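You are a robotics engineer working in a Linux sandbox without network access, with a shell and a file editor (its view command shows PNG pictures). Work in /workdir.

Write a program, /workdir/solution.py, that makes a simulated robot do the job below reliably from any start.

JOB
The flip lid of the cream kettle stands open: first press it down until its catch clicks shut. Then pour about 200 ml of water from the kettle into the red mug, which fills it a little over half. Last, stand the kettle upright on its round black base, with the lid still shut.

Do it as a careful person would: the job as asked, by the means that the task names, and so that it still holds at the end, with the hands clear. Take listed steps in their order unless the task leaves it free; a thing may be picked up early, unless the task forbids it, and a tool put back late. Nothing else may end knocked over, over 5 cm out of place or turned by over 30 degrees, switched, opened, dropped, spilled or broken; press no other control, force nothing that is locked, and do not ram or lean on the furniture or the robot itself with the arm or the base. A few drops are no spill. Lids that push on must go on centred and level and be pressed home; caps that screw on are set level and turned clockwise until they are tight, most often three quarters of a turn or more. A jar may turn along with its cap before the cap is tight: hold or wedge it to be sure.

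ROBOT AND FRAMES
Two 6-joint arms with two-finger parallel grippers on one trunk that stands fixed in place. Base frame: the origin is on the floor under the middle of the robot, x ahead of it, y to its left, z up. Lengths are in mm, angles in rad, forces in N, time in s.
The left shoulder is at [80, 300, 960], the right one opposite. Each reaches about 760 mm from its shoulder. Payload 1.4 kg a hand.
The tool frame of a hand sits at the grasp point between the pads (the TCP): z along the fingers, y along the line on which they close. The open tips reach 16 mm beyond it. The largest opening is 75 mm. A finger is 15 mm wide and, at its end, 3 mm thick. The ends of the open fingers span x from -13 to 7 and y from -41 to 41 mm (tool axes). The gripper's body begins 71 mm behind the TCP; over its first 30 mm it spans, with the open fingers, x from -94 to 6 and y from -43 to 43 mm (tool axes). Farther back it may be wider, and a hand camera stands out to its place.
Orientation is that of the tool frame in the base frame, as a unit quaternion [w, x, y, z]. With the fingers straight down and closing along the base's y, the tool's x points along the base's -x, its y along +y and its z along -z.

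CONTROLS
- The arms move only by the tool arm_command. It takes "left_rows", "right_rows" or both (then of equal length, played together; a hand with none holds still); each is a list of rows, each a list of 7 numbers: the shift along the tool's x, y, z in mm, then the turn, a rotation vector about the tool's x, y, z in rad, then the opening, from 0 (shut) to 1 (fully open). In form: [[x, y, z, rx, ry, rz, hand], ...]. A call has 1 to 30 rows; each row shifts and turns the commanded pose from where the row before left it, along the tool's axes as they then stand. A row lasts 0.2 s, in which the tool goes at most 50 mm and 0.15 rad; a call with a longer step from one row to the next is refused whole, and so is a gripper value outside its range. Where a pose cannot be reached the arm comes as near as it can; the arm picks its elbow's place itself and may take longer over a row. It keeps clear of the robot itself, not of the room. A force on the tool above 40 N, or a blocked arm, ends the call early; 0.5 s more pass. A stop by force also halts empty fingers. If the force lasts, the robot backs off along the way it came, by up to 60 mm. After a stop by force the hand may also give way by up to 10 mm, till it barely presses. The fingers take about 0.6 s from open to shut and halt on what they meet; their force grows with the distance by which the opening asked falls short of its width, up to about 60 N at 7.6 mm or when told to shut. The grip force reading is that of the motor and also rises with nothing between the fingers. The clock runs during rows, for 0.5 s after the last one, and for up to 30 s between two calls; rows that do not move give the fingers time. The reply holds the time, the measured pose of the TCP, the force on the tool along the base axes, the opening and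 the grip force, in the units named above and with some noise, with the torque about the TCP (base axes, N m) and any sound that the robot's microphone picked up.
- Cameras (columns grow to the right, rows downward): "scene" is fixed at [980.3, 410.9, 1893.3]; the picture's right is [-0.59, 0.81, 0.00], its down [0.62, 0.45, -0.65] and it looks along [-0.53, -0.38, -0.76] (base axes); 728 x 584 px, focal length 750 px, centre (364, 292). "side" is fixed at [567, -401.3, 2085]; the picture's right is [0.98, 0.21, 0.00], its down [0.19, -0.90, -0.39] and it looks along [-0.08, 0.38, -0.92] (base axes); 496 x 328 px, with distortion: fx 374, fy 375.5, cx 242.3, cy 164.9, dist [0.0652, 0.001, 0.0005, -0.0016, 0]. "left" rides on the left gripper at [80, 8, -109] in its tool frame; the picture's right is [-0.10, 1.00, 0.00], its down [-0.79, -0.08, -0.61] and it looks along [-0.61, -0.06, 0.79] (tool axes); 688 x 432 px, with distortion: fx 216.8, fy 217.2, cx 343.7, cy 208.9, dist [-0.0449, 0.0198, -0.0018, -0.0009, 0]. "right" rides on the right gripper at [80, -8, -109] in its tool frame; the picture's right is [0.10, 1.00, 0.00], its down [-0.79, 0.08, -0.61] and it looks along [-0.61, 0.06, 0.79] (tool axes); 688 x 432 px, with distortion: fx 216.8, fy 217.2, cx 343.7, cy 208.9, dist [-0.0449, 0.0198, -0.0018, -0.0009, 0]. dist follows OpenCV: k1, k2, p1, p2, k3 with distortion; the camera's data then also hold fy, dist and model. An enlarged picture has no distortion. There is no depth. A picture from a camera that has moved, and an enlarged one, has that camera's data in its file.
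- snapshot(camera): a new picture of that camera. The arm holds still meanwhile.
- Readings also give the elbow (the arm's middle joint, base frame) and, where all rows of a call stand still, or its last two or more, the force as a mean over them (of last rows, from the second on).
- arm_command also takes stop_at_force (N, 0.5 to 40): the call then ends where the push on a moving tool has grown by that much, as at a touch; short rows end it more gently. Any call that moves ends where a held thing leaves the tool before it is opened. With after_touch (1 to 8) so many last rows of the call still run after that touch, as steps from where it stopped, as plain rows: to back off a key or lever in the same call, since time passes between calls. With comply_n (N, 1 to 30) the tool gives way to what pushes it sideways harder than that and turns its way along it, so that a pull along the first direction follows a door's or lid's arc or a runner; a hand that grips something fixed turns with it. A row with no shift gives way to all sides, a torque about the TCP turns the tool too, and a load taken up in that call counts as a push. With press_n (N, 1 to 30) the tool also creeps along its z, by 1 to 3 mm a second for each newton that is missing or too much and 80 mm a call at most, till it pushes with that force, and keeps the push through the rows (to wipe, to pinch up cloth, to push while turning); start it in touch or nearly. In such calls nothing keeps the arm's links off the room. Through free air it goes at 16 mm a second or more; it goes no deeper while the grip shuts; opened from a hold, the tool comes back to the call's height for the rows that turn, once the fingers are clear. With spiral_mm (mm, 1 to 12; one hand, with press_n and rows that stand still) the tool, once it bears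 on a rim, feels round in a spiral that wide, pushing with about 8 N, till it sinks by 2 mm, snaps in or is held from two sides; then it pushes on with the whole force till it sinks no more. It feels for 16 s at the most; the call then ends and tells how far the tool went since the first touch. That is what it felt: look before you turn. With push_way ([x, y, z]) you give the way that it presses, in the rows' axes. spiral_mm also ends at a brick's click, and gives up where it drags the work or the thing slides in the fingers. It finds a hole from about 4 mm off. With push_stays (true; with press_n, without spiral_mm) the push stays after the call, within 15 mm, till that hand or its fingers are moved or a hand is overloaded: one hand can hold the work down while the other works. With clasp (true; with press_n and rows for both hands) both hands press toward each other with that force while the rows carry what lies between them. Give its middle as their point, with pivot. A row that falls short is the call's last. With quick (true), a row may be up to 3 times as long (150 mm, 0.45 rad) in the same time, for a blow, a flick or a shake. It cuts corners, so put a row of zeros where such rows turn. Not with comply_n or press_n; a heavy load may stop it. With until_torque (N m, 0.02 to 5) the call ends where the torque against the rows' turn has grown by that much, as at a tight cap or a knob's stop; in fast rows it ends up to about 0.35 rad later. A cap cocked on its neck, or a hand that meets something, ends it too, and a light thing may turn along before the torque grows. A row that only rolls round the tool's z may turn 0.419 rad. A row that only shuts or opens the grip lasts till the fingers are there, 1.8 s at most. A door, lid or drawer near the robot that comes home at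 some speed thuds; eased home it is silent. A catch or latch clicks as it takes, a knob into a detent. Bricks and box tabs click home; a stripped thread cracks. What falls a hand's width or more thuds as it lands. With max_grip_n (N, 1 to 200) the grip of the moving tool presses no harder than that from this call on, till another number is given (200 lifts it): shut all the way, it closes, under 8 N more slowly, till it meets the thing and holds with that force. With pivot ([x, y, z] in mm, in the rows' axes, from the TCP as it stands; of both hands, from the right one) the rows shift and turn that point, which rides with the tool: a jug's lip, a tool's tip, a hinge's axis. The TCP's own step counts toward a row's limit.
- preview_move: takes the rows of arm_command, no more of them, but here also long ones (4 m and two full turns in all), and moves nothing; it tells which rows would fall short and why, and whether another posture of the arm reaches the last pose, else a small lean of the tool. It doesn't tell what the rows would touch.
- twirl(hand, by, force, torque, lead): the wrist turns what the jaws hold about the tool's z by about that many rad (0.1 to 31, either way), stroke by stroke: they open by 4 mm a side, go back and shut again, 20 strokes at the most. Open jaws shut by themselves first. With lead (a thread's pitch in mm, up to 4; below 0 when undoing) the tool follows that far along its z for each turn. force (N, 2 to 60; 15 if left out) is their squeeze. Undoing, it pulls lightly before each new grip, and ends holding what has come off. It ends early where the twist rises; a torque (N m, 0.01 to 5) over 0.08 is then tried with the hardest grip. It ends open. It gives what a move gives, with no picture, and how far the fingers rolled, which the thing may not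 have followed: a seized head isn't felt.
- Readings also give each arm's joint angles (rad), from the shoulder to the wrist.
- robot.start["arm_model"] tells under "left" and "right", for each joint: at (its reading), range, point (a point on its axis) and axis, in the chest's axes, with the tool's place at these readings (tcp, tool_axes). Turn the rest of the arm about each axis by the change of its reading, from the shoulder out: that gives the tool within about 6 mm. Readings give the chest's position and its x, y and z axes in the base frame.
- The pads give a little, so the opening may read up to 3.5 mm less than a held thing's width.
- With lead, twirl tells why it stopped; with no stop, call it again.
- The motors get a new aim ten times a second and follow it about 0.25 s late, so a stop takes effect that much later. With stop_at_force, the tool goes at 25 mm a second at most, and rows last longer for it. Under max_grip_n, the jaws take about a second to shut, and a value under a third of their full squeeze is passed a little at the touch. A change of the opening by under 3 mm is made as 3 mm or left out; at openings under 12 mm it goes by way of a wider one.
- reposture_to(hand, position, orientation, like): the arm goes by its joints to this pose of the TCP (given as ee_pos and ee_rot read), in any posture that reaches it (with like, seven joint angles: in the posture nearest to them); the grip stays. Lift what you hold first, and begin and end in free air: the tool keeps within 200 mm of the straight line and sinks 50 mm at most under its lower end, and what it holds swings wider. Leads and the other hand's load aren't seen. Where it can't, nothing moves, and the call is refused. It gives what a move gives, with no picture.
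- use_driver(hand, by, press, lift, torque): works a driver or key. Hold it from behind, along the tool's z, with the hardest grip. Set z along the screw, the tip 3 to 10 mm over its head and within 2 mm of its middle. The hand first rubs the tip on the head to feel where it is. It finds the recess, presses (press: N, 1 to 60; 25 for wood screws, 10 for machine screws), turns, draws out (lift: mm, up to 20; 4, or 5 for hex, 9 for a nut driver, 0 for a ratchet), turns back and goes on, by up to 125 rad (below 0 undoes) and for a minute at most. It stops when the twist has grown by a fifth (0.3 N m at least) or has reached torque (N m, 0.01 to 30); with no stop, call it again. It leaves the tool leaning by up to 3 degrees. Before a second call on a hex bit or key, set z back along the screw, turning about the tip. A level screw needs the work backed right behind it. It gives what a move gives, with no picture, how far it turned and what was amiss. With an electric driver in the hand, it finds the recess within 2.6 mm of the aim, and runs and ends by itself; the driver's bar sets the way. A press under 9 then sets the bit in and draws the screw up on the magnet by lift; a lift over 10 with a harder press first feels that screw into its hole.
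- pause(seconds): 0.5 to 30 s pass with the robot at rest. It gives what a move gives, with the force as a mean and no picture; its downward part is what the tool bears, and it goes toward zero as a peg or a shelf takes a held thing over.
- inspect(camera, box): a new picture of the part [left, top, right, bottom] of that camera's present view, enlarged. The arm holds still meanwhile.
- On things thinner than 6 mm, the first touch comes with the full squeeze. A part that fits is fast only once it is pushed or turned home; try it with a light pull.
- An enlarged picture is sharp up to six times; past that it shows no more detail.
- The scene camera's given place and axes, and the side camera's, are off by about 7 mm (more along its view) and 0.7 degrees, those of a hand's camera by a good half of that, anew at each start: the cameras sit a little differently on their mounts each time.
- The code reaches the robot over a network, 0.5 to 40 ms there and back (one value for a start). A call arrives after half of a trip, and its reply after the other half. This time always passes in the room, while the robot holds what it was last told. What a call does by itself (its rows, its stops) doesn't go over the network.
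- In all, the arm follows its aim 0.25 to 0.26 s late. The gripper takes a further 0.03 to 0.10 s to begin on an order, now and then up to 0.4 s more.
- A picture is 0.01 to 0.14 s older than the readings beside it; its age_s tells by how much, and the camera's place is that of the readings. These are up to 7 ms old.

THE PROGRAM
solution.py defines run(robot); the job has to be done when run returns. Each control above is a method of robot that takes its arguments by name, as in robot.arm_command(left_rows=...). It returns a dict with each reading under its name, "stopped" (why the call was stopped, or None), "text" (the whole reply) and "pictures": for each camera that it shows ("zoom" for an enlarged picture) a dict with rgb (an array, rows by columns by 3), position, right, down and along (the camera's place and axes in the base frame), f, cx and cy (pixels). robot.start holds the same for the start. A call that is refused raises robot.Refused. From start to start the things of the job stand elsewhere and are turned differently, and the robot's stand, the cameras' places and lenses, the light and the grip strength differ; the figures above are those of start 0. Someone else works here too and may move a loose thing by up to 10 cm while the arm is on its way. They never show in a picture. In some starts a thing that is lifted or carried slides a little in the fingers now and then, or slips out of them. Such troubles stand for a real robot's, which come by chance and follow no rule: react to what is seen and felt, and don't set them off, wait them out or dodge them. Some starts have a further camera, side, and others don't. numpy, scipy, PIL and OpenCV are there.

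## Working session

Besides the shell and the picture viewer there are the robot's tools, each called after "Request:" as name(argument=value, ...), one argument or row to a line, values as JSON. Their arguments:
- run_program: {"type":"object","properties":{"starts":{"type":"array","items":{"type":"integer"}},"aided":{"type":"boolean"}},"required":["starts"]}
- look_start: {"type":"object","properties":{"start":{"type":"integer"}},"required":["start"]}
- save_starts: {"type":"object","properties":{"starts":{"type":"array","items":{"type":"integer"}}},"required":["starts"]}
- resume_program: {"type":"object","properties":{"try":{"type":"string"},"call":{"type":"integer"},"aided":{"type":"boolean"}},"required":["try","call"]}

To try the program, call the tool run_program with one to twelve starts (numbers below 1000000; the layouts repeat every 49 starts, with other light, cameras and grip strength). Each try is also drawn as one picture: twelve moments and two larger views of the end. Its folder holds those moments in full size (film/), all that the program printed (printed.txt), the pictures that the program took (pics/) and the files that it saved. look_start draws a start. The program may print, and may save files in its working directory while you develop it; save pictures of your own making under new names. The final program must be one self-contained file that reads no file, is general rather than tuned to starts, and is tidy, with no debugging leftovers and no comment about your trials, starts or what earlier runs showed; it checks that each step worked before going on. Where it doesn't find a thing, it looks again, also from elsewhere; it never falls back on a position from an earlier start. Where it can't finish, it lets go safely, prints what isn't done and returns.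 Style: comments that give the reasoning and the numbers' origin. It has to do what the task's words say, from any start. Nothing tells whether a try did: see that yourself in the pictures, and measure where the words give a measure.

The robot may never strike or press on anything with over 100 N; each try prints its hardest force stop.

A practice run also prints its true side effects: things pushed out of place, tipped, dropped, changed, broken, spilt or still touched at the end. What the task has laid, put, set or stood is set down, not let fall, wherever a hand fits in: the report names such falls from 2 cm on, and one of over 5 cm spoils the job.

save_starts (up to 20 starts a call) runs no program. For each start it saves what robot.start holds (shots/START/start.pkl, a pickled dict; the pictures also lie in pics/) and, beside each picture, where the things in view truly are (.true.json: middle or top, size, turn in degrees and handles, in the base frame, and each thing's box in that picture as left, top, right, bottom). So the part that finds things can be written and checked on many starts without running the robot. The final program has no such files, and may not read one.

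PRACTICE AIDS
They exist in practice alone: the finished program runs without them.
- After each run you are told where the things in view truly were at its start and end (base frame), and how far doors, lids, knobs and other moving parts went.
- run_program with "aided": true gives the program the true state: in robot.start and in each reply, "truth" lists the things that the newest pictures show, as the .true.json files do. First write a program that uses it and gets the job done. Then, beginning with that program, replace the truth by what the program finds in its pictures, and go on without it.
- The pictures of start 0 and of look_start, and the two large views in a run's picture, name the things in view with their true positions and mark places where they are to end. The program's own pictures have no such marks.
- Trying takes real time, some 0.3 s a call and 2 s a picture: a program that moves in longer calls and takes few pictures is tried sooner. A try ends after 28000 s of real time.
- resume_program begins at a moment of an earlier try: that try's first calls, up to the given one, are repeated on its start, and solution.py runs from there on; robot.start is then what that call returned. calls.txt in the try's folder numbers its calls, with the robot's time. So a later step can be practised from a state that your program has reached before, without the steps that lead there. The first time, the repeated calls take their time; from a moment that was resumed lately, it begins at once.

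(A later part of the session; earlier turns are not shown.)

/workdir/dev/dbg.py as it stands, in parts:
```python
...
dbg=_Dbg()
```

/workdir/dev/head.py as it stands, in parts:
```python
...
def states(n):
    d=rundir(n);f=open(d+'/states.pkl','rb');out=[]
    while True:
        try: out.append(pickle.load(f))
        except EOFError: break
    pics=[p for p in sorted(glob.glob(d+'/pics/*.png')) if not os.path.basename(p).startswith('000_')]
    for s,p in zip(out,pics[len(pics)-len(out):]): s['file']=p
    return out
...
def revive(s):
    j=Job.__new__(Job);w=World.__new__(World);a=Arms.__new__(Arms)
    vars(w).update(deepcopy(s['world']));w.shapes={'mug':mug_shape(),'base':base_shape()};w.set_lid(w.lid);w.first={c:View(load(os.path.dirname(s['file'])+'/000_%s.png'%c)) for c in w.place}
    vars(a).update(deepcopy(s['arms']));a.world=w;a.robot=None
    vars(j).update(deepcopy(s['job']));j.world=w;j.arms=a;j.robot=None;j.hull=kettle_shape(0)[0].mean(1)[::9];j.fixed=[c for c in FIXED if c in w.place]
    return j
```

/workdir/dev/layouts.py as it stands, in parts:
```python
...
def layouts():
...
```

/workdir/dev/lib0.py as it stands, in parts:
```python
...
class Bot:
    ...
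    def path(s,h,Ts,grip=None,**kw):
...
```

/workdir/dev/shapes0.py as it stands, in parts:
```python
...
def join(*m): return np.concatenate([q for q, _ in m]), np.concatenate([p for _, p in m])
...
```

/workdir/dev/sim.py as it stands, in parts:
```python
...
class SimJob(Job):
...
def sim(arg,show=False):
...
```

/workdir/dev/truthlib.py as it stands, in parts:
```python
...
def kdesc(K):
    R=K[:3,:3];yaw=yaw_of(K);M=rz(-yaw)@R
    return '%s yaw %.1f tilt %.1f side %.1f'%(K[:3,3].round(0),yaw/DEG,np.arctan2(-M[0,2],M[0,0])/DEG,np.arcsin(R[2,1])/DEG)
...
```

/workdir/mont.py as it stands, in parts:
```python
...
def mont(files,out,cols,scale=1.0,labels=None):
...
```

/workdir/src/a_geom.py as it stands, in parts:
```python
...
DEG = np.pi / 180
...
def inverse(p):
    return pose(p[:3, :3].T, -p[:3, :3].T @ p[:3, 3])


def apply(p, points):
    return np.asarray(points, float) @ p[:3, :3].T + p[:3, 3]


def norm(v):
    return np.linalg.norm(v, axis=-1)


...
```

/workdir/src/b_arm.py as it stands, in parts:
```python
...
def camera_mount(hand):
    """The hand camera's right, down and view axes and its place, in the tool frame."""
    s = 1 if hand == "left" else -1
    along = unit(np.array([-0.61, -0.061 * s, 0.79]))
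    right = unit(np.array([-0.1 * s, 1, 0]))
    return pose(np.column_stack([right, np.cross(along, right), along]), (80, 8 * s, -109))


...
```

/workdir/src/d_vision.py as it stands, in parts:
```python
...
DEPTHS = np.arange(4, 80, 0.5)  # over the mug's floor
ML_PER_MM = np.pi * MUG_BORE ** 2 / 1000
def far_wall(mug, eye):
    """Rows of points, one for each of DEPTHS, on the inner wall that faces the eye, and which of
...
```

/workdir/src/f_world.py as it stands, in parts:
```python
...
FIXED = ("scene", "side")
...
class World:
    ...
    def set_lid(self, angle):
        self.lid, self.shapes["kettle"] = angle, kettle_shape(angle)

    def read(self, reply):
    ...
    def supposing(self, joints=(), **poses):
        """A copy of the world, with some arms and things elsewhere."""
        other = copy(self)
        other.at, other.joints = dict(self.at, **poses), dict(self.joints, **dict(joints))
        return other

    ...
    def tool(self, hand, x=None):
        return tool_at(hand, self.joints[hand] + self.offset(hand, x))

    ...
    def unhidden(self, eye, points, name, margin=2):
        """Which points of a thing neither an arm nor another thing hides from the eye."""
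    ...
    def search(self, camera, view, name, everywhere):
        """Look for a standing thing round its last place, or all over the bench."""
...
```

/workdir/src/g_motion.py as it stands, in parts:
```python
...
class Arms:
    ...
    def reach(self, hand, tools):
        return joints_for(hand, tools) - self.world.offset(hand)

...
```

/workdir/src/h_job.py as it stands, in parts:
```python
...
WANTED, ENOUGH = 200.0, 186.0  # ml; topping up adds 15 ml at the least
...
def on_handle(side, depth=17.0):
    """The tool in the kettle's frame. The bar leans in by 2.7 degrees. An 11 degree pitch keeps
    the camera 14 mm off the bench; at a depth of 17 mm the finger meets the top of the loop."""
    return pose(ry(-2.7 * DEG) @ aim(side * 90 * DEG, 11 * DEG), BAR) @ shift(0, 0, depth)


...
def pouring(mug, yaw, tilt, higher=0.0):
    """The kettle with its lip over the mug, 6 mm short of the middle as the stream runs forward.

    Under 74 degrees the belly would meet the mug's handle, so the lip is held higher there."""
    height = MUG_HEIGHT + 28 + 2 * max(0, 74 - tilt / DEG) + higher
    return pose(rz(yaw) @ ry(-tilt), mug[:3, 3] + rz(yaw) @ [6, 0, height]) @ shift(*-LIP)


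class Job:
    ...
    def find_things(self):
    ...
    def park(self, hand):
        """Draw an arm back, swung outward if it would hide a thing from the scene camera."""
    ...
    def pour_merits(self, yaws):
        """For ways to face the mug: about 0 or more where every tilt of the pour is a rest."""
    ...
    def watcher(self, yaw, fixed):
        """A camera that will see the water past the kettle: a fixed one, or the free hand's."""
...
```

```bash
cd /workdir && python - <<'E'
import glob,re
import numpy as np
tot=0;starts=0;ev=[]
for d in sorted(glob.glob('runs/0[34]*_start*')):
    try: L=open(d+'/dbg.txt').read().split('\n')
    except: continue
    if int(d[5:8]) in (38,39,41,42): continue
    starts+=1;prev=None;n=0;first=None
    for l in L:
        m=re.search(r'^(\d+) (\d+)s (\w+).* grip \[([^\]]*)\]',l)
        if 'STOP' in l: print(d[5:],'#%d'%(n+1),l[:75])
        if not m: continue
        g=np.array(m.group(4).split(),float);tag=m.group(3)
        if tag in('carried','slid','hop'): n+=1;tot+=1
        if prev is not None and tag!='grasp' and (np.linalg.norm((g-prev)[:3])>9 or np.linalg.norm((g-prev)[3:])>6):
            print(d[5:],'#%d'%n,m.group(1),tag,re.search(r'tilt \S+',l).group(0),(g-prev).round(0),'from',prev.round(0))
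        prev=g
print(starts,tot)
E
```

```text
030_start18 #1 72 88s STOP right stopped in row 11 (right hand): the held thing left the t
030_start20 #2 161 carried tilt -0.5 [-3.  5. 12. 10.  0.  6.] from [-1.  5. -1.  0. -2.  0.]
030_start8 #1 78 carried tilt 0.5 [ -2. -50.  38.   4.   0.   6.] from [-2.  3. -0.  0. -1. -0.]
030_start8 #4 294 carried tilt -2.0 [  0. -10.  22.   4.  -1.  -0.] from [-2.  4.  1. -0. -1.  1.]
032_start21 #3 190 carried tilt 1.2 [-5. -1. 20. 12.  1. 14.] from [-1.  2.  0.  0. -0. -0.]
032_start25 #2 221 carried tilt 0.3 [-1.  5.  8.  2.  1.  2.] from [-3.  6. -1.  0. -2.  2.]
032_start8 #1 71 carried tilt 66.8 [  4.  -2. -11.   1.  -1.  -0.] from [-2.  4. -4. -0.  0.  0.]
032_start8 #3 235 carried tilt -2.0 [-1. 18. 37. -4. -0.  7.] from [-1. -3. -3.  0. -0. -0.]
035_start31 #3 262 carried tilt -2.5 [-6. -4. 25. 11.  1. 19.] from [-1.  3.  2. -0. -0.  1.]
035_start36 #1 86 slid tilt 63.1 [ -1. -13.  36.  10.  -0.   9.] from [-0.  2. -1. -0. -0. -0.]
035_start36 #3 127 145s STOP right stopped in row 10 (right hand): the held thing left the
035_start36 #5 406 carried tilt -0.2 [-3.  1. 23. -7. -0. -5.] from [-1. -4. -2.  0. -0. -0.]
036_start34 #2 174 carried tilt 0.1 [  7. -15.  11.   6.   2.   2.] from [-1.  5. -2. -0. -1.  1.]
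036_start50 #1 57 carried tilt 59.0 [-12.  12.  26.   8.  -3.  15.] from [ 0.  3. -7. -0. -1.  0.]
037_start65 #1 78 carried tilt 61.2 [ 10.  -1.  20.   0.  -1. -14.] from [-2.  4. -0.  0. -1.  1.]
037_start69 #8 216 hop tilt -0.9 [-4.  1.  1.  5.  1.  4.] from [-5. 12. 12. 10. -1.  8.]
040_start72 #1 59 78s STOP right stopped in row 13 (right hand): the held thing left the t
040_start72 #4 404 carried tilt -2.6 [-6. -0. 33. 13.  1. 10.] from [ 0.  2. -4. -0. -1.  0.]
040_start76 #2 99 carried tilt -0.4 [ -7. -18.  42.   7.   0.  25.] from [-1.  4.  1.  0. -1.  0.]
040_start76 #5 311 carried tilt -0.2 [-1. -3. 19.  3. -0.  0.] from [-2.  5. -1.  0. -1.  0.]
043_start101 #3 243 204s STOP left stopped in row 30 (left hand): the arm was blocked; the 
043_start101 #3 248 carried tilt 19.2 [-16. -10.  49.  44.  14.  40.] from [-0.  7.  0. -0. -0.  0.]
043_start102 #3 224 carried tilt -1.6 [-6.  2. 25. 10. -0.  7.] from [ 1.  2. -5.  1. -0. -1.]
043_start107 #2 213 carried tilt -0.7 [ 1.  7. 12.  4. -0.  4.] from [-2.  3. -2.  0. -1.  2.]
043_start99 #1 60 slid tilt 61.8 [  0. -31.  54.  20.   3.  18.] from [-1.  3. -3. -0. -1.  0.]
043_start99 #2 62 102s STOP right stopped in row 26 (right hand): the held thing left the 
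72 292
```

```bash
cd /workdir && python - <<'E'
exec(open('dev/head.py').read())
S=states('43_99')
for s in S:
    if 50<s['calls']<66: print(s['calls'],s['camera'],s['kind'],os.path.basename(s['file']))
fs=[s['file'] for s in S if 52<s['calls']<65 and s['camera'] in('scene','side')]
print(fs)
E
cat mont.py; sed -n 1,200p runs/043_start101/dbg.txt | grep -n -A22 "poured" | cut -c1-200
```

```text
52 right snapshot 060_right.png
53 scene snapshot 061_scene.png
57 right snapshot 066_right.png
58 scene snapshot 067_scene.png
59 side snapshot 068_side.png
63 scene snapshot 073_scene.png
64 side snapshot 074_side.png
['/workdir/runs/043_start99/pics/061_scene.png', '/workdir/runs/043_start99/pics/067_scene.png', '/workdir/runs/043_start99/pics/068_side.png', '/workdir/runs/043_start99/pics/073_scene.png', '/workdir/runs/043_start99/pics/074_side.png']
import sys,cv2,numpy as np
def mont(files,out,cols,scale=1.0,labels=None):
    ims=[cv2.imread(f) if isinstance(f,str) else f for f in files]
    h=max(i.shape[0] for i in ims);w=max(i.shape[1] for i in ims)
    rows=(len(ims)+cols-1)//cols
    M=np.zeros((rows*h,cols*w,3),np.uint8)
    for k,i in enumerate(ims):
        i=i.copy()
        if labels: cv2.putText(i,str(labels[k]),(5,25),0,0.8,(0,255,0),2)
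        M[k//cols*h:k//cols*h+i.shape[0],k%cols*w:k%cols*w+i.shape[1]]=i
    if scale!=1: M=cv2.resize(M,None,fx=scale,fy=scale,interpolation=cv2.INTER_AREA)
    cv2.imwrite(out,M)
27:201 158s poured scene 195 191 [ 307. -375. 1062.] yaw -123.9 tilt 64.7 side 0.9 grip [-2.1  1.  -1.3 -0.7 -1.2  0. ]
28-202 158s seat [ 276.8  556.3 -116.6]
29-202 158s base {('left', 1): np.float64(1.0), ('left', -1): np.float64(1.0), ('right', 1): np.float64(0.53), ('right', -1): np.float64(0.53)}
30-202 158s set down 59 [0.99] [0.8]
31-204 167s    dq [-0.1 -0.2 -0.4  0.3  0.   0.3] model [ 0.   3.8  3.6 14.6 -0.7 -7.1] q [ 34.   6. 121. -27. -21.   6.]
32-208 168s carried [453.  46. 935.] yaw -77.1 tilt 0.1 side -2.0 off [ 3.2 -3.8  5.2 -0.6  2.  -2.1] grip [-1.6  1.4  0.5  0.8 -1.1  1. ]
33-215 174s let go [456.  47. 934.] yaw -73.8 tilt -0.9 side -0.4
34-217 174s take ('left', 1) now 0.81 False
35-218 178s go left spread 0.6 short -0 [[258.0, 102.0], [25.0, 48.0]]
36-223 186s approach ['kettle'] [458.  46. 934.] yaw -73.9 tilt -0.9 side -0.4
37-240 197s grasp w 20.2 slid -4 [459.  42. 931.] yaw -74.2 tilt -0.3 side -0.2 grip [-0.4  6.8  0.  -0.  -0.3  0.5]
38-242 197s seat [128.5 137.   14.9]
39-242 197s base {('left', 1): np.float64(1.0), ('left', -1): np.float64(1.0), ('right', 1): np.float64(0.51), ('right', -1): np.float64(0.51)}
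40-243 204s STOP left stopped in row 30 (left hand): the arm was blocked; the commanded pose is now the measured one stopped in row 30 (left hand): the arm was blocked; the commanded pose is now the m
41-244 205s    dq [ 0.   0.  -0.1  0.   0.   0. ] model [ 0.   4.   3.6 14.1  0.1 -6.3] q [-24.  11. 107. -29.  -8.   1.]
42-248 206s doubt False [False, False]
43-248 206s searched left kettle True
44-248 206s carried [577. 139. 986.] yaw -167.1 tilt 19.2 side -23.5 off [-11.3 -40.2  40.4   7.6  29.7 -42.1] grip [-16.1  -2.8  48.7  43.8  13.2  40.4]
45-248 206s SETBACK the arm stopped with the kettle
46-253 227s   miss scene kettle [387.     0.18   7.93]
47-253 227s refit False
48-253 227s searched scene kettle True [562. 124.]
49-255 233s let go [563. 122. 950.] yaw -146.3 tilt 4.3 side 2.6
```

```bash
cd /workdir && python - <<'E'
from mont import mont
d='runs/043_start99/pics/'
mont([d+f for f in ['061_scene.png','067_scene.png','073_scene.png','068_side.png','074_side.png','066_right.png']],'v/a.png',3,0.8)
E
```

```text
(no output)
```

View /workdir/v/a.png

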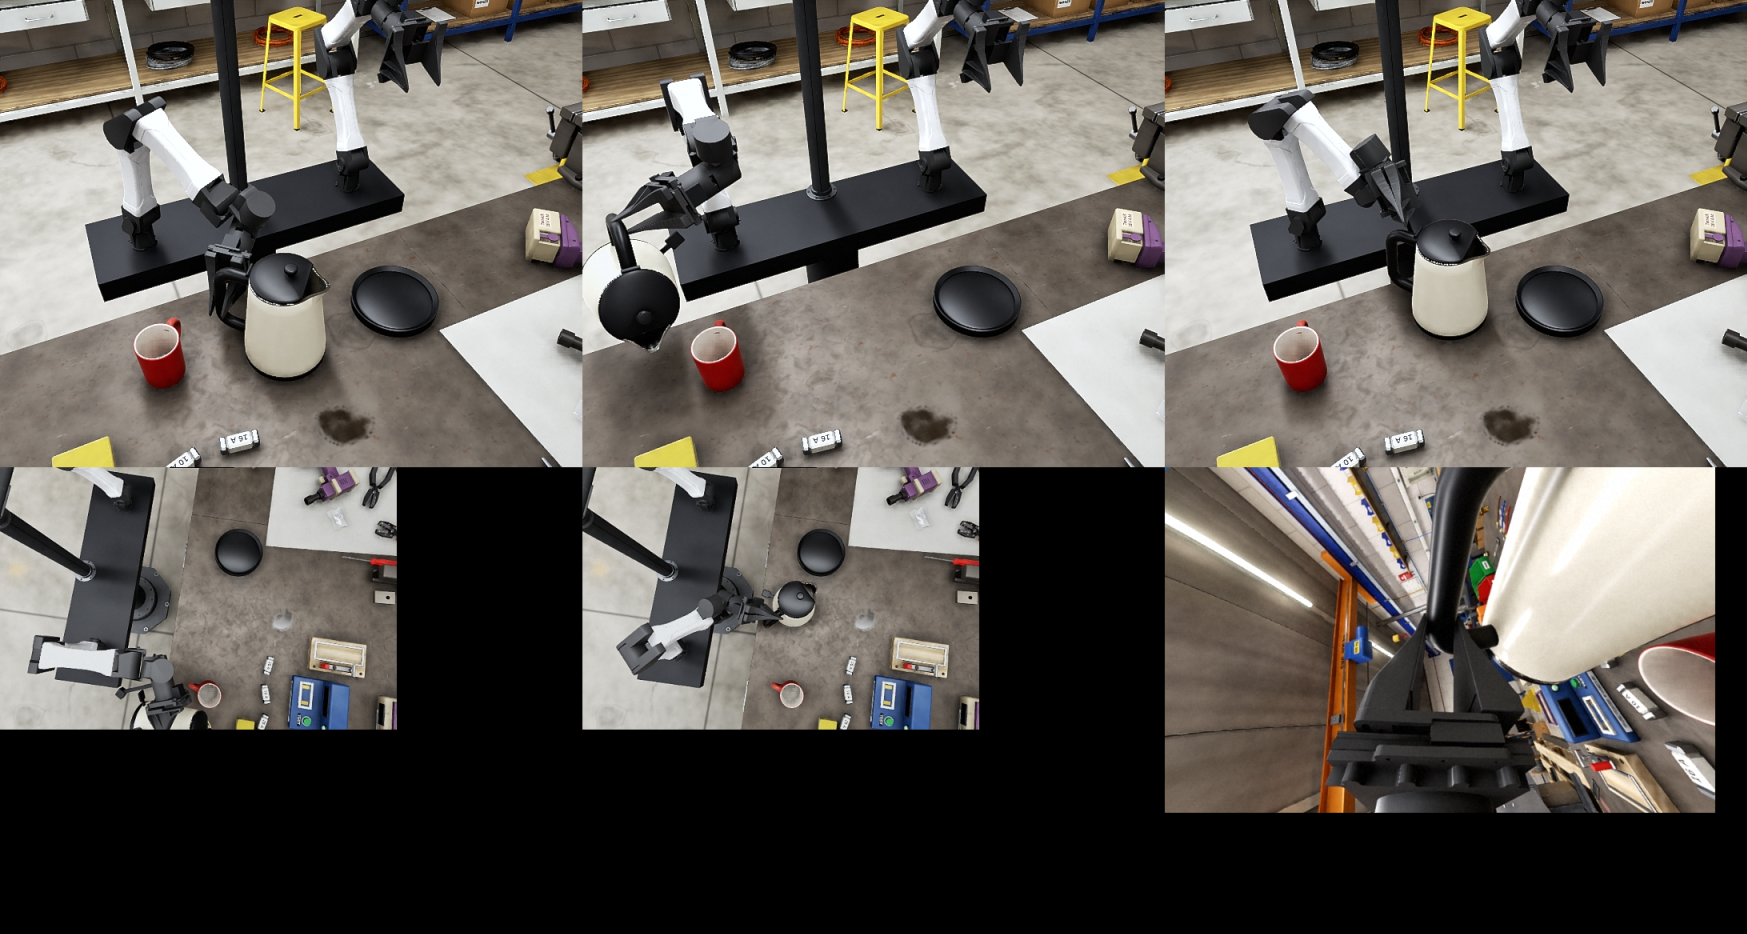

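```bash
cd /workdir && sed -n 49,60p runs/043_start101/dbg.txt | cut -c1-200; sed -n 240,262p runs/043_start101/calls.txt | cut -c1-160; python - <<'E'
exec(open('dev/head.py').read())
S=states('43_101')
for s in S:
    if 243<s['calls']<262:
        j=revive(s);T=j.world.tool('left');K=j.world.at['kettle']
        print(s['calls'],s['camera'],os.path.basename(s['file']),'tool',T[:3,3].round(),T[:3,2].round(2),T[:3,0].round(2),'w',j.world.width['left'],'K',kdesc(K),'tcp in K',apply(inverse(K),T[:3,3]).round())
from dev.layouts import layouts
L=layouts()
print([ (k,round(np.degrees(v['kettle'][2]))) for k,v in sorted(L.items())][:40])
print([ tuple(np.round(v['kettle'][:2]).astype(int).tolist()) for k,v in sorted(L.items())][:40])
print([ tuple(np.round(v['mug'][:2]).astype(int).tolist()) for k,v in sorted(L.items())][:40])
print([ tuple(np.round(v['base'][:2]).astype(int).tolist()) for k,v in sorted(L.items())][:40])
E
cat dev/sim.py
```

```text
255 233s let go [563. 122. 950.] yaw -146.3 tilt 4.3 side 2.6
258 238s   miss scene kettle [367.     0.1    0.77]
258 238s refit False
258 238s searched scene kettle False 
259 238s   miss side kettle [309.     0.1    0.38]
259 238s refit False
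259 238s searched side kettle False 
259 238s seat [25.8 57.6 -4.3]
259 238s base {('left', 1): np.float64(1.0), ('left', -1): np.float64(1.0), ('right', 1): np.float64(0.5), ('right', -1): np.float64(0.51)}
260 238s   miss scene kettle [367.     0.08   1.05]
260 238s refit False
260 238s searched scene kettle False 
240 196.7 s snapshot
241 196.8 s snapshot
242 196.9 s snapshot
243 204.1 s arm_command
244 205.1 s pause
245 206.2 s pause
246 206.2 s snapshot
247 206.2 s snapshot
248 206.2 s snapshot
249 223.6 s pause
250 224.3 s arm_command
251 225.2 s arm_command
252 226.7 s arm_command
253 226.7 s snapshot
254 233.1 s pause
255 233.1 s snapshot
256 236.8 s arm_command
257 237.5 s arm_command
258 237.5 s snapshot
259 241.9 s snapshot
260 246.9 s snapshot
261 251.2 s snapshot
262 257.8 s arm_command
245 left 258_left.png tool [ 544.   42. 1127.] [ 0.84 -0.54  0.05] [ 0.03 -0.05 -1.  ] w 21.6 K [ 614.  149. 1031.] yaw -123.1 tilt -1.7 side 13.9 tcp in K [125.  23.  97.]
246 scene 259_scene.png tool [ 544.   42. 1127.] [ 0.84 -0.54  0.05] [ 0.03 -0.05 -1.  ] w 21.6 K [ 614.  149. 1031.] yaw -123.1 tilt -1.7 side 13.9 tcp in K [125.  23.  97.]
247 side 260_side.png tool [ 544.   42. 1127.] [ 0.84 -0.54  0.05] [ 0.03 -0.05 -1.  ] w 21.6 K [ 614.  149. 1031.] yaw -123.1 tilt -1.7 side 13.9 tcp in K [125.  23.  97.]
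252 scene 266_scene.png tool [ 470.   86. 1125.] [ 0.85 -0.53 -0.05] [-0.09 -0.04 -1.  ] w 52.6 K [577. 139. 986.] yaw -167.1 tilt 19.2 side -23.5 tcp in K [155. -29.  92.]
254 left 268_left.png tool [ 470.   86. 1127.] [ 0.85 -0.53 -0.05] [-0.08 -0.04 -1.  ] w 52.6 K [562. 124. 953.] yaw -146.3 tilt 3.8 side 2.2 tcp in K [108. -13. 168.]
257 scene 271_scene.png tool [ 307.  292. 1317.] [ 0.98 -0.   -0.19] [-0.19 -0.04 -0.98] w 52.6 K [563. 122. 950.] yaw -146.3 tilt 4.3 side 2.6 tcp in K [ 146. -267.  369.]
258 side 272_side.png tool [ 307.  292. 1317.] [ 0.98 -0.   -0.19] [-0.19 -0.04 -0.98] w 52.6 K [563. 122. 950.] yaw -146.3 tilt 4.3 side 2.6 tcp in K [ 146. -267.  370.]
259 scene 273_scene.png tool [ 307.  292. 1317.] [ 0.98 -0.   -0.19] [-0.19 -0.04 -0.98] w 52.6 K [563. 122. 950.] yaw -146.3 tilt 4.3 side 2.6 tcp in K [ 146. -267.  370.]
260 side 274_side.png tool [ 307.  292. 1317.] [ 0.98 -0.   -0.19] [-0.19 -0.04 -0.98] w 52.6 K [563. 122. 950.] yaw -146.3 tilt 4.3 side 2.6 tcp in K [ 146. -267.  370.]
[(0, -178), (1, 164), (2, -130), (3, 5), (4, -171), (5, -11), (6, 160), (7, 169), (8, -1), (9, -168), (10, -92), (11, 151), (12, -7), (13, 111), (14, -172), (15, -156), (16, 97), (17, -78), (18, -177), (19, -178), (20, -88), (21, -9), (22, 177), (23, -7), (24, 39), (25, 67), (26, 174), (27, 8), (28, -13), (29, -92), (30, 13), (31, 88), (32, -171), (33, -93), (34, -96), (35, -95), (36, 177), (37, 164), (38, -137)]
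[(627, 42), (557, -112), (493, -39), (602, -64), (523, 7), (463, -177), (515, -157), (533, -69), (470, -108), (563, -40), (683, 7), (632, 18), (618, -110), (482, -53), (640, 45), (615, 45), (550, -51), (460, -2), (517, -66), (562, -16), (451, -22), (568, -33), (564, -36), (588, -66), (443, -117), (564, -12), (533, -86), (528, -107), (525, -63), (568, -27), (613, -121), (440, -110), (592, -10), (561, -30), (585, 69), (539, 5), (598, -46), (522, -40), (501, -89)]
[(513, -267), (614, -317), (476, -280), (424, -193), (567, -235), (512, -418), (541, -354), (522, -261), (402, -291), (538, -261), (500, -294), (596, -280), (583, -317), (557, -239), (552, -240), (594, -171), (409, -252), (539, -290), (416, -233), (438, -200), (459, -252), (459, -320), (535, -261), (555, -355), (520, -318), (581, -262), (544, -355), (609, -291), (623, -301), (407, -165), (487, -396), (391, -329), (434, -217), (459, -270), (556, -226), (432, -251), (440, -211), (499, -233), (542, -430)]
[(539, 298), (549, 141), (519, 228), (585, 187), (724, 254), (522, 167), (476, 108), (569, 153), (693, 108), (463, 225), (459, 179), (562, 294), (487, 112), (529, 272), (665, 300), (643, 278), (509, 269), (533, 265), (539, 217), (417, 212), (427, 256), (567, 213), (518, 192), (561, 184), (493, 167), (590, 297), (582, 169), (556, 198), (535, 197), (586, 215), (681, 106), (639, 104), (546, 244), (512, 200), (545, 323), (512, 244), (559, 200), (513, 230), (475, 159)]
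exec(open('/workdir/dev/head.py').read())
from multiprocessing import Pool
OFF,MAP=pickle.load(open('/workdir/dev/map.pkl','rb'))
class Q:
    L=[]
    def __call__(s,*a): s.L.append(' '.join(map(str,a)))
    def state(s,tag,job,goal=None): s.L.append(tag+' '+kdesc(job.world.at['kettle'])[:32])
    def __getattr__(s,n): return lambda *a,**k:None
dbg=Q()
class Refused(Exception): pass
def layout(s,v):
    T=start_truth(s);rng=np.random.default_rng(1000*v+s);dx,dy=OFF[s]
    if v==0: return T
    for _ in range(999):
        U={}
        for n,P in T.items():
            if v%2: U[n]=standing(*(P[:2,3]+rng.normal(0,20,2)),rng.uniform(-np.pi,np.pi))
            else: U[n]=P
        if v%2==0:
            n=rng.choice(['kettle','kettle','mug','base']);a=rng.uniform(0,7);U[n]=standing(*(T[n][:2,3]+rng.uniform(50,100)*np.array([np.cos(a),np.sin(a)])),yaw_of(T[n])+rng.normal(0,.2))
        k,m,b=(U[n][:2,3] for n in THINGS)
        H=kettle_shape(0)[0].mean(1)
        if mug_gap(apply(inverse(U['mug'])@U['kettle'],H)).min()<15 or norm(k-m)<(185 if v%2 else 150) or norm(k-b)<(220 if v%2 else 190): continue
        if can_gap(apply(inverse(U['base'])@U['kettle'],H),90,25).min()<10: continue
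        if min(k[0]-80,m[0]-40,b[0]-90)<350+dx or m[0]>640+dx or max(k[0],b[0])>730+dx: continue
        return U
class SimJob(Job):
    def __init__(j,s,v,side):
        r=type('R',(),{})();r.start=start(s);r.Refused=Refused
        if not side: del r.start['pictures']['side']
        Job.__init__(j,r);w=j.world;a=j.arms;w.x[:]=0;j.n=dict(grasp=0,spin=0,carry=0,look=0);j.hit=j.hitat=99;j.rng=np.random.default_rng(v)
        dx,dy=OFF[s];j.true=cv2.warpAffine(MAP,np.float32([[1,0,dx/10],[0,1,dy/10]]),MAP.shape[::-1],borderMode=cv2.BORDER_REPLICATE)
        for n,T in layout(s,v).items(): w.at[n]=T
        def play(hand,path,paces=1.0,opening=None):
            if opening is not None: a.opening[hand]=opening
            fine,rows=timed(hand,[a.command[hand],*path],paces)
            if np.isnan(fine).any(): raise RuntimeError('nan')
            if not j.hold:
                g=a.gaps(hand,fine,a.opening[hand],('mug','base'))[2].min()
                if g<j.hit: j.hit=g;j.hitat=len(dbg.L)
            a.command[hand]=w.joints[hand]=fine[-1];w.width[hand]=max(75*a.opening[hand],21)
            if j.sweeping and len(path)==1 and paces==0.3: a.clicked=True
            return True
        a.play=play;a.pause=lambda s:None;j.sweeping=False;j.ml=0;j.cache={}
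        def stand(name,at,doubt=0): w.at[name]=standing(*at[:2,3],yaw_of(at),at[2,3] if at[2,3]>BENCH+10 else BENCH)
        w.stand=stand;w.see_fingers=lambda *a:None;w.see_bench=j.see_bench
    def see_bench(j,c,view):
        w=j.world
        if c in HUB: return
        key=(c,tuple(np.r_[w.at['kettle'][:2,3]/30,yaw_of(w.at['kettle'])].round()))
        if j.cache.get(key,0)>1: return
        j.cache[key]=j.cache.get(key,0)+1
        view=w.first[c];index=np.flatnonzero(~np.isnan(view.sample(CELLS)[...,0])&(abs(CELLS[...,1])<420));cells=CELLS.reshape(-1,3)[index]
        apart=np.min([w.gap(n,cells) for n in w.at],0);shown=w.unhidden(view.eye,cells,None,15)&(apart>15)
        w.bare.flat[index]+=shown*j.true.flat[index];w.bare[w.gap('kettle',CELLS)<15]=9
    def snapshot(j,c): j.n['look']+=1
    def enlarged(j,*a): pass
    def study(j,camera,view,names,known=(),everywhere=False): return set(names)
    def check_lid(j): pass
    def sweep_lid(j,*a): j.sweeping=True;Job.sweep_lid(j,*a);j.sweeping=False
    def grasp(j,h): j.n['grasp']+=1;return Job.grasp(j,h)
    def spin(j,hand,heading,angle): j.n['spin']+=1;return Job.spin(j,hand,heading,angle-np.sign(angle)*j.rng.uniform(1,5)*DEG)
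    def carry_plan(j,goal,land): j.goal=goal;return Job.carry_plan(j,goal,land)
    def carry(j,*a): j.n['carry']+=1;return Job.carry(j,*a)
    def hop(j,seat): j.goal=seat;Job.hop(j,seat)
    def tip(j,yaw,tilt,pace): Job.tip(j,yaw,tilt,pace);j.goal=pouring(j.world.at['mug'],yaw,tilt);j.ml=max(j.ml,min((tilt/DEG-74)*20,203))
    def dose(j,yaw,camera):
        for t in (70,76,82,88): j.tip(yaw,t*DEG,.2)
    def gauge(j,c): j.water=j.ml;return j.ml
    def follow(j,doubt,names=THINGS):
        w=j.world;h=j.hold[0];w.at['kettle']=j.goal if j.aloft else nudged(j.goal,np.r_[j.rng.normal(0,2,2),0,0,0,j.rng.normal(0,1.5*DEG)]);q=j.arms.reach(h,w.at['kettle']@j.grip)
        if not np.isnan(q).any(): w.joints[h]=q
        j.seen=set(THINGS)
def sim(arg,show=False):
    s,v,side=arg;dbg.L.clear();t=time.time();j=SimJob(s,v,side);tr=[]
    steps=[j.find_things,j.shut_lid,j.pour,j.put_on_base]
    for _ in range(3):
        try:
            while steps: steps[0]();steps.pop(0)
            break
        except Setback as e: tr.append(str(e));dbg('SETBACK',e)
        except Exception as e:
            import traceback;tr.append('CRASH '+traceback.format_exc()[-300:]);break
        try: j.recover()
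        except Setback as e: tr.append('clear: '+str(e))
    if show: print('\n'.join(dbg.L));print({n:(T[:2,3].round().tolist(),round(yaw_of(T)/DEG)) for n,T in layout(s,v).items()},j.hit,j.hitat)
    return arg,len(steps),j.n,tr,j.hit,time.time()-t
if __name__=='__main__':
    if sys.argv[1]=='one': print(sim(tuple(map(int,sys.argv[2:5])),True));sys.exit()
    args=eval(sys.argv[2]) if sys.argv[1]=='list' else [(s,v,(s+v)%2) for v in eval(sys.argv[1]) for s in range(39)]
    R=[]
    with Pool(2) as p:
        for r in p.imap(sim,args):
            R.append(r)
            if r[1] or r[3] or r[2]['grasp']>3 or r[2]['spin']>4 or r[4]<0: print(r[0],'left',r[1],r[2],sorted(set(r[3])),'hit %.0f'%r[4],flush=True)
    print(len(R),'failed',sum(r[1]>0 for r in R),{k:round(np.mean([r[2][k] for r in R]),2) for k in R[0][2]},'t %.0f'%np.mean([r[5] for r in R]))
```

```bash
cd /workdir && cp -r src dev/src_043 && cat dev/sub.py && cat > /tmp/t1.py <<'E'
exec(open('/workdir/dev/sim.py').read().split("if __name__")[0])
def one(s):
    j=SimJob(s,0,1);j.find_things();w=j.world;a=j.arms;mug=w.at['mug'];out=[]
    for side in (1,-1):
        j.hold=('right',side);j.grip=on_handle(side);hand='right'
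        yaws=np.arange(180)*2*DEG;m=j.pour_merits(yaws);yaw=yaws[m.argmax()]
        kettles=np.array([pouring(mug,yaw,t*DEG) for t in (76,88)]);joints=a.reach(hand,kettles@j.grip)
        def sight(eye):
            rows = np.searchsorted(DEPTHS * ML_PER_MM, [140, WANTED])
            wall, shown = (part[rows] for part in far_wall(mug, eye))
            for kettle, q in zip(kettles, joints):
                then = w.supposing({hand: q}, kettle=kettle)
                shown &= then.unhidden(eye, wall.reshape(-1, 3), "mug", 5).reshape(2, -1)
            return int(shown.sum(1).min())
        out.append('%5.2f yaw %4.0f foot %s sight %2d %2d'%(m.max(),(yaw/DEG+180)%360-180,kettles[0][:2,3].round(),*[sight(w.place[c][:3,3]) for c in FIXED]))
    return '%2d mug %s | '%(s,mug[:2,3].round())+' | '.join(out)
with Pool(2) as p:
    for r in p.imap(one,range(39)): print(r)
E
python /tmp/t1.py; grep -h -o "poured [a-z]* [0-9]* [0-9]*" runs/03[67]_*/dbg.txt runs/04[03]_*/dbg.txt | sort | awk '{print $2}' | uniq -c
```

```text
def sub(p,*pairs):
    p='/workdir/'+p;s=open(p).read()
    for a,b in pairs:
        assert s.count(a)==1,(p,a,s.count(a))
        s=s.replace(a,b)
    open(p,'w').write(s)
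def between(p,a,b,new):
    """replace from the start of a up to (not including) b"""
    p='/workdir/'+p;s=open(p).read();assert s.count(a)==1,(a,s.count(a));i=s.index(a);j=s.index(b,i+len(a)) if b else len(s)
    open(p,'w').write(s[:i]+new+s[j:])
 0 mug [ 513. -267.] |  0.13 yaw -138 foot [ 353. -411.] sight 19  0 |  0.12 yaw  146 foot [ 334. -147.] sight 19  0
 1 mug [ 614. -317.] |  0.14 yaw -146 foot [ 436. -437.] sight  0  0 |  0.13 yaw  142 foot [ 445. -184.] sight  0  0
 2 mug [ 476. -280.] |  0.12 yaw -138 foot [ 316. -424.] sight 23  0 |  0.12 yaw  144 foot [ 302. -154.] sight  6  0
 3 mug [ 424. -193.] |  0.11 yaw -124 foot [ 303. -371.] sight  0  0 |  0.11 yaw  156 foot [ 227. -106.] sight 19  0
 4 mug [ 567. -235.] |  0.13 yaw -136 foot [ 413. -385.] sight 23  0 |  0.12 yaw  150 foot [ 381. -128.] sight  9  0
 5 mug [ 512. -418.] |  0.12 yaw -158 foot [ 313. -499.] sight 19  0 |  0.13 yaw  128 foot [ 380. -249.] sight 19  0
 6 mug [ 541. -354.] |  0.13 yaw -150 foot [ 355. -462.] sight  0  0 |  0.12 yaw  136 foot [ 386. -205.] sight  0  0
 7 mug [ 522. -261.] |  0.13 yaw -138 foot [ 362. -405.] sight  2  0 |  0.12 yaw  148 foot [ 339. -147.] sight 14  0
 8 mug [ 402. -291.] |  0.09 yaw -136 foot [ 247. -440.] sight  0  0 |  0.10 yaw  140 foot [ 237. -153.] sight  0  0
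 9 mug [ 538. -261.] |  0.13 yaw -138 foot [ 378. -405.] sight  7  0 |  0.13 yaw  148 foot [ 355. -147.] sight 15  0
10 mug [ 500. -294.] |  0.11 yaw -140 foot [ 335. -432.] sight 15  0 |  0.12 yaw  142 foot [ 330. -161.] sight 15  0
11 mug [ 596. -280.] |  0.14 yaw -142 foot [ 426. -412.] sight 15  0 |  0.13 yaw  146 foot [ 418. -159.] sight 15  0
12 mug [ 583. -317.] |  0.14 yaw -146 foot [ 405. -437.] sight  0  0 |  0.13 yaw  142 foot [ 414. -184.] sight  0  0
13 mug [ 557. -239.] |  0.13 yaw -136 foot [ 402. -389.] sight  0  0 |  0.13 yaw  150 foot [ 371. -132.] sight  0  0
14 mug [ 552. -240.] |  0.13 yaw -136 foot [ 397. -389.] sight 21  0 |  0.13 yaw  150 foot [ 366. -132.] sight 21  0
15 mug [ 594. -171.] |  0.13 yaw -130 foot [ 456. -336.] sight 15  0 |  0.14 yaw  158 foot [395. -91.] sight 15  0
16 mug [ 409. -252.] |  0.09 yaw -130 foot [ 271. -417.] sight  0  0 |  0.10 yaw  146 foot [ 231. -132.] sight  0  0
17 mug [ 539. -290.] |  0.13 yaw -142 foot [ 370. -423.] sight 13 13 |  0.13 yaw  144 foot [ 365. -164.] sight 13  0
18 mug [ 416. -233.] |  0.10 yaw -128 foot [ 283. -402.] sight 25  0 |  0.11 yaw  150 foot [ 229. -125.] sight 10  2
19 mug [ 438. -200.] |  0.11 yaw -126 foot [ 311. -374.] sight 17  0 |  0.10 yaw  156 foot [ 241. -112.] sight  9  0
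20 mug [ 459. -252.] |  0.12 yaw -134 foot [ 309. -407.] sight 21  0 |  0.11 yaw  148 foot [ 276. -139.] sight 21  0
21 mug [ 459. -320.] |  0.11 yaw -144 foot [ 285. -446.] sight 19  0 |  0.12 yaw  138 foot [ 299. -176.] sight  4  0
22 mug [ 535. -261.] |  0.13 yaw -138 foot [ 375. -404.] sight  3  0 |  0.13 yaw  148 foot [ 352. -147.] sight  7  0
23 mug [ 555. -355.] |  0.13 yaw -150 foot [ 369. -463.] sight  0  0 |  0.12 yaw  136 foot [ 400. -206.] sight  0  0
24 mug [ 520. -318.] |  0.12 yaw -144 foot [ 346. -445.] sight  0  0 |  0.13 yaw  140 foot [ 355. -180.] sight  2  0
25 mug [ 581. -262.] |  0.14 yaw -140 foot [ 417. -400.] sight  7  0 |  0.14 yaw  148 foot [ 399. -148.] sight  0  0
26 mug [ 544. -355.] |  0.13 yaw -150 foot [ 357. -463.] sight 23  0 |  0.12 yaw  136 foot [ 389. -206.] sight 23  0
27 mug [ 609. -291.] |  0.13 yaw -144 foot [ 435. -417.] sight  0  0 |  0.13 yaw  146 foot [ 431. -171.] sight  0  0
28 mug [ 623. -301.] |  0.13 yaw -144 foot [ 449. -427.] sight 21  0 |  0.13 yaw  144 foot [ 449. -174.] sight  0  0
29 mug [ 407. -165.] |  0.11 yaw -118 foot [ 306. -355.] sight 21  0 |  0.10 yaw  160 foot [205. -91.] sight 21  0
30 mug [ 487. -396.] |  0.12 yaw -154 foot [ 294. -490.] sight  0  0 |  0.11 yaw  130 foot [ 349. -231.] sight  0  0
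31 mug [ 391. -329.] |  0.09 yaw -142 foot [ 222. -461.] sight 19  0 |  0.09 yaw  132 foot [ 247. -169.] sight 23  0
32 mug [ 434. -217.] |  0.11 yaw -128 foot [ 302. -386.] sight 17  0 |  0.11 yaw  152 foot [ 244. -116.] sight 17  0
33 mug [ 459. -270.] |  0.11 yaw -136 foot [ 304. -420.] sight 23  0 |  0.11 yaw  144 foot [ 285. -144.] sight  5  0
34 mug [ 556. -226.] |  0.12 yaw -134 foot [ 407. -381.] sight 21  0 |  0.14 yaw  152 foot [ 366. -125.] sight 17  0
35 mug [ 432. -251.] |  0.11 yaw -132 foot [ 289. -411.] sight 17  0 |  0.10 yaw  148 foot [ 250. -137.] sight 17  0
36 mug [ 440. -211.] |  0.10 yaw -126 foot [ 314. -385.] sight 21  0 |  0.11 yaw  154 foot [ 247. -117.] sight 21  0
37 mug [ 499. -233.] |  0.12 yaw -134 foot [ 350. -387.] sight 23  0 |  0.12 yaw  150 foot [ 313. -125.] sight 23  0
38 mug [ 542. -430.] |  0.13 yaw -158 foot [ 342. -511.] sight 19  0 |  0.13 yaw  128 foot [ 409. -261.] sight 12  0
      7 left
     33 scene
      5 side
```

```bash
cd /workdir && cat > /tmp/t2.py <<'E'
exec(open('/workdir/dev/sim.py').read().split("if __name__")[0])
def one(s):
    j=SimJob(s,0,1);j.find_things();w=j.world;a=j.arms;mug=w.at['mug'];out=[];w.set_lid(0)
    for side in (1,-1):
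        j.hold=None;j.park('left')
        j.hold=('right',side);j.grip=on_handle(side);hand='right'
        yaws=np.arange(180)*2*DEG;m=j.pour_merits(yaws);yaw=yaws[m.argmax()]
        w.at['kettle']=pouring(mug,yaw,65*DEG,25);w.joints[hand]=a.command[hand]=a.reach(hand,w.at['kettle']@j.grip);dbg.L.clear()
        try: j.watcher(yaw,());ok='ok'
        except Setback: ok='NO'
        C=(a.tool('left',w.joints['left'])@camera_mount('left'))[:3,3]-mug[:3,3]-[0,0,80]
        out.append('%s %s d %.0f az %.0f el %.0f %s'%(ok,dbg.L[0],norm(C),np.degrees(np.arctan2(C[1],C[0])),np.degrees(np.arcsin(C[2]/norm(C))),dbg.L[1:]))
    return '%2d mug %s | '%(s,mug[:2,3].round())+' | '.join(out)
with Pool(2) as p:
    for r in p.imap(one,range(39)): print(r)
E
python /tmp/t2.py; sed -n '/^DEPTHS/,$p' src/d_vision.py src/e_room.py | head -80
```

```text
 0 mug [ 513. -267.] | ok vantage 143 18 d 351 az 137 el 45 [] | ok vantage 129 18 d 487 az 78 el 44 []
 1 mug [ 614. -317.] | ok vantage 49 18 d 545 az 99 el 44 [] | ok vantage 51 15 d 538 az 86 el 40 []
 2 mug [ 476. -280.] | ok vantage 152 18 d 335 az 77 el 53 [] | ok vantage 141 18 d 405 az 72 el 43 []
 3 mug [ 424. -193.] | ok vantage 325 18 d 299 az 129 el 53 [] | ok vantage 236 18 d 392 az 49 el 53 []
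 4 mug [ 567. -235.] | ok vantage 125 18 d 369 az 89 el 45 [] | ok vantage 130 18 d 460 az 77 el 45 []
 5 mug [ 512. -418.] | ok vantage 38 18 d 504 az 85 el 45 [] | ok vantage 26 11 d 515 az 81 el 38 []
 6 mug [ 541. -354.] | ok vantage 70 18 d 437 az 91 el 46 [] | ok vantage 50 13 d 518 az 82 el 42 []
 7 mug [ 522. -261.] | ok vantage 133 18 d 353 az 139 el 45 [] | ok vantage 134 18 d 482 az 79 el 45 []
 8 mug [ 402. -291.] | ok vantage 214 18 d 327 az 51 el 50 [] | ok vantage 159 18 d 457 az 69 el 46 []
 9 mug [ 538. -261.] | ok vantage 123 18 d 362 az 142 el 43 [] | ok vantage 130 17 d 483 az 73 el 43 []
10 mug [ 500. -294.] | ok vantage 120 18 d 355 az 69 el 44 [] | ok vantage 111 17 d 508 az 77 el 42 []
11 mug [ 596. -280.] | ok vantage 85 18 d 387 az 98 el 45 [] | ok vantage 82 17 d 488 az 83 el 42 []
12 mug [ 583. -317.] | ok vantage 70 18 d 489 az 103 el 47 [] | ok vantage 62 15 d 512 az 86 el 40 []
13 mug [ 557. -239.] | ok vantage 129 18 d 323 az 85 el 46 [] | ok vantage 128 18 d 464 az 75 el 45 []
14 mug [ 552. -240.] | ok vantage 136 18 d 324 az 84 el 46 [] | ok vantage 131 18 d 465 az 74 el 45 []
15 mug [ 594. -171.] | ok vantage 166 18 d 333 az 124 el 43 [] | ok vantage 138 18 d 449 az 79 el 47 []
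16 mug [ 409. -252.] | ok vantage 254 18 d 319 az 50 el 42 [] | ok vantage 183 18 d 427 az 71 el 45 []
17 mug [ 539. -290.] | ok vantage 106 18 d 344 az 78 el 46 [] | ok vantage 98 18 d 426 az 77 el 45 []
18 mug [ 416. -233.] | ok vantage 276 18 d 306 az 48 el 44 [] | ok vantage 212 18 d 360 az 57 el 44 []
19 mug [ 438. -200.] | ok vantage 295 18 d 295 az 80 el 44 [] | ok vantage 229 18 d 390 az 53 el 54 []
20 mug [ 459. -252.] | ok vantage 214 18 d 348 az 95 el 44 [] | ok vantage 177 18 d 390 az 67 el 45 []
21 mug [ 459. -320.] | ok vantage 129 18 d 302 az 64 el 45 [] | ok vantage 107 18 d 453 az 69 el 44 []
22 mug [ 535. -261.] | ok vantage 124 18 d 360 az 141 el 44 [] | ok vantage 130 17 d 483 az 73 el 43 []
23 mug [ 555. -355.] | ok vantage 61 18 d 438 az 94 el 45 [] | ok vantage 48 11 d 517 az 84 el 42 []
24 mug [ 520. -318.] | ok vantage 90 18 d 300 az 82 el 42 [] | ok vantage 79 15 d 524 az 80 el 40 []
25 mug [ 581. -262.] | ok vantage 102 18 d 338 az 92 el 44 [] | ok vantage 104 18 d 476 az 80 el 43 []
26 mug [ 544. -355.] | ok vantage 67 18 d 437 az 92 el 45 [] | ok vantage 48 12 d 518 az 82 el 42 []
27 mug [ 609. -291.] | ok vantage 68 18 d 468 az 88 el 44 [] | ok vantage 79 17 d 495 az 85 el 41 []
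28 mug [ 623. -301.] | ok vantage 53 17 d 475 az 91 el 43 [] | ok vantage 62 15 d 501 az 87 el 41 []
29 mug [ 407. -165.] | ok vantage 364 18 d 302 az 100 el 47 [] | ok vantage 267 18 d 343 az 95 el 45 []
30 mug [ 487. -396.] | ok vantage 68 18 d 370 az 80 el 43 [] | ok vantage 44 13 d 501 az 77 el 39 []
31 mug [ 391. -329.] | ok vantage 186 18 d 317 az 132 el 47 [] | ok vantage 111 18 d 489 az 68 el 43 []
32 mug [ 434. -217.] | ok vantage 282 18 d 308 az 134 el 44 [] | ok vantage 217 18 d 376 az 59 el 47 []
33 mug [ 459. -270.] | ok vantage 187 18 d 362 az 111 el 44 [] | ok vantage 153 18 d 402 az 68 el 43 []
34 mug [ 556. -226.] | ok vantage 149 18 d 369 az 143 el 44 [] | ok vantage 144 18 d 455 az 74 el 46 []
35 mug [ 432. -251.] | ok vantage 246 18 d 308 az 54 el 44 [] | ok vantage 182 18 d 365 az 62 el 43 []
36 mug [ 440. -211.] | ok vantage 264 18 d 283 az 54 el 44 [] | ok vantage 214 18 d 439 az 53 el 45 []
37 mug [ 499. -233.] | ok vantage 201 18 d 317 az 63 el 51 [] | ok vantage 150 18 d 474 az 66 el 44 []
38 mug [ 542. -430.] | ok vantage 34 18 d 511 az 90 el 44 [] | ok vantage 16 9 d 576 az 83 el 37 []
DEPTHS = np.arange(4, 80, 0.5)  # over the mug's floor
ML_PER_MM = np.pi * MUG_BORE ** 2 / 1000


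def far_wall(mug, eye):
    """Rows of points, one for each of DEPTHS, on the inner wall that faces the eye, and which of
    them show through the mug's mouth."""
    eye = apply(inverse(mug), eye)
    wall = lathe([(MUG_BORE, MUG_FLOOR + depth) for depth in DEPTHS],
                 np.arctan2(-eye[1], -eye[0]) + np.linspace(-60, 60, 25) * DEG)
    mouth = wall + (eye - wall) * (MUG_HEIGHT - wall[..., 2:]) / (eye[2] - wall[..., 2:])
    return apply(mug, wall), norm(mouth[..., :2]) < MUG_BORE - 2


def water_in(view, wall, shown):
    """The water in ml; 0 where its edge doesn't show.

    Its edge is the highest step to a bluer colour, 0.1 to 0.2 high where the dry wall has 0.02;
    a lamp's glare on the water makes others below it. A median along the wall leaves out the
    stream and the spout."""
    blue = np.ma.masked_invalid(np.where(shown, view.sample(wall)[..., 2], np.nan))
    fall = blue[:-6] - blue[6:]
    step = np.ma.median(fall, axis=1).filled(0) * (fall.count(1) >= 7)
    edges = np.flatnonzero(step >= max(0.04, 0.3 * step.max()))
    if not len(edges):
        return 0.0
    step[:max(edges[-1] - 10, 0)] = 0
    return ML_PER_MM * DEPTHS[3:-3][step > step.max() / 2].mean()


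# ---------------------------------------------------------------- clearances

def can_gap(points, radius, height):
    """Signed distance from an upright can that stands on the origin."""
    out = np.hypot(points[..., 0], points[..., 1]) - radius
    up = np.abs(points[..., 2] - height / 2) - height / 2
    return np.hypot(np.maximum(out, 0), np.maximum(up, 0)) + np.minimum(np.maximum(out, up), 0)


def balls_gap(points, balls):
    return (norm(points[..., None, :] - balls[:, :3]) - balls[:, 3]).min(-1)


# The kettle's handle, spout and switch, and its lid when shut, as balls in the kettle's frame.
KETTLE_BALLS = np.array([[90, 0, 41, 13], [113, 0, 52, 13], [123, 0, 72, 13], [125, 0, 92, 13],
                         [124, 0, 112, 13], [123, 0, 132, 13], [121, 0, 152, 13], [112, 0, 172, 13],
                         [88, 0, 181, 15], [-66, 0, 188, 13], [56, -97, 23, 18]], float)
LID_BALLS = np.array([[-14.5, 0, 219, 13], [30, 0, 196, 26], [3, 36, 196, 24], [3, -36, 196, 24],
                      [-24, 20, 196, 20], [-24, -20, 196, 20]], float)


def kettle_gap(points, lid=0.0):
    body = can_gap(points, np.interp(points[..., 2], (28, 196), (79, 60)), 202)
    parts = LID_BALLS if lid else LID_BALLS[:1]
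    parts = np.c_[apply(lid_pose(lid), parts[:, :3]), parts[:, 3]]
    return np.minimum(body, balls_gap(points, np.vstack([KETTLE_BALLS, parts])))


def mug_gap(points):
    handle = np.array([[50, 0, 57, 29.0]])
    return np.minimum(can_gap(points, 40, MUG_HEIGHT), balls_gap(points, handle))
```

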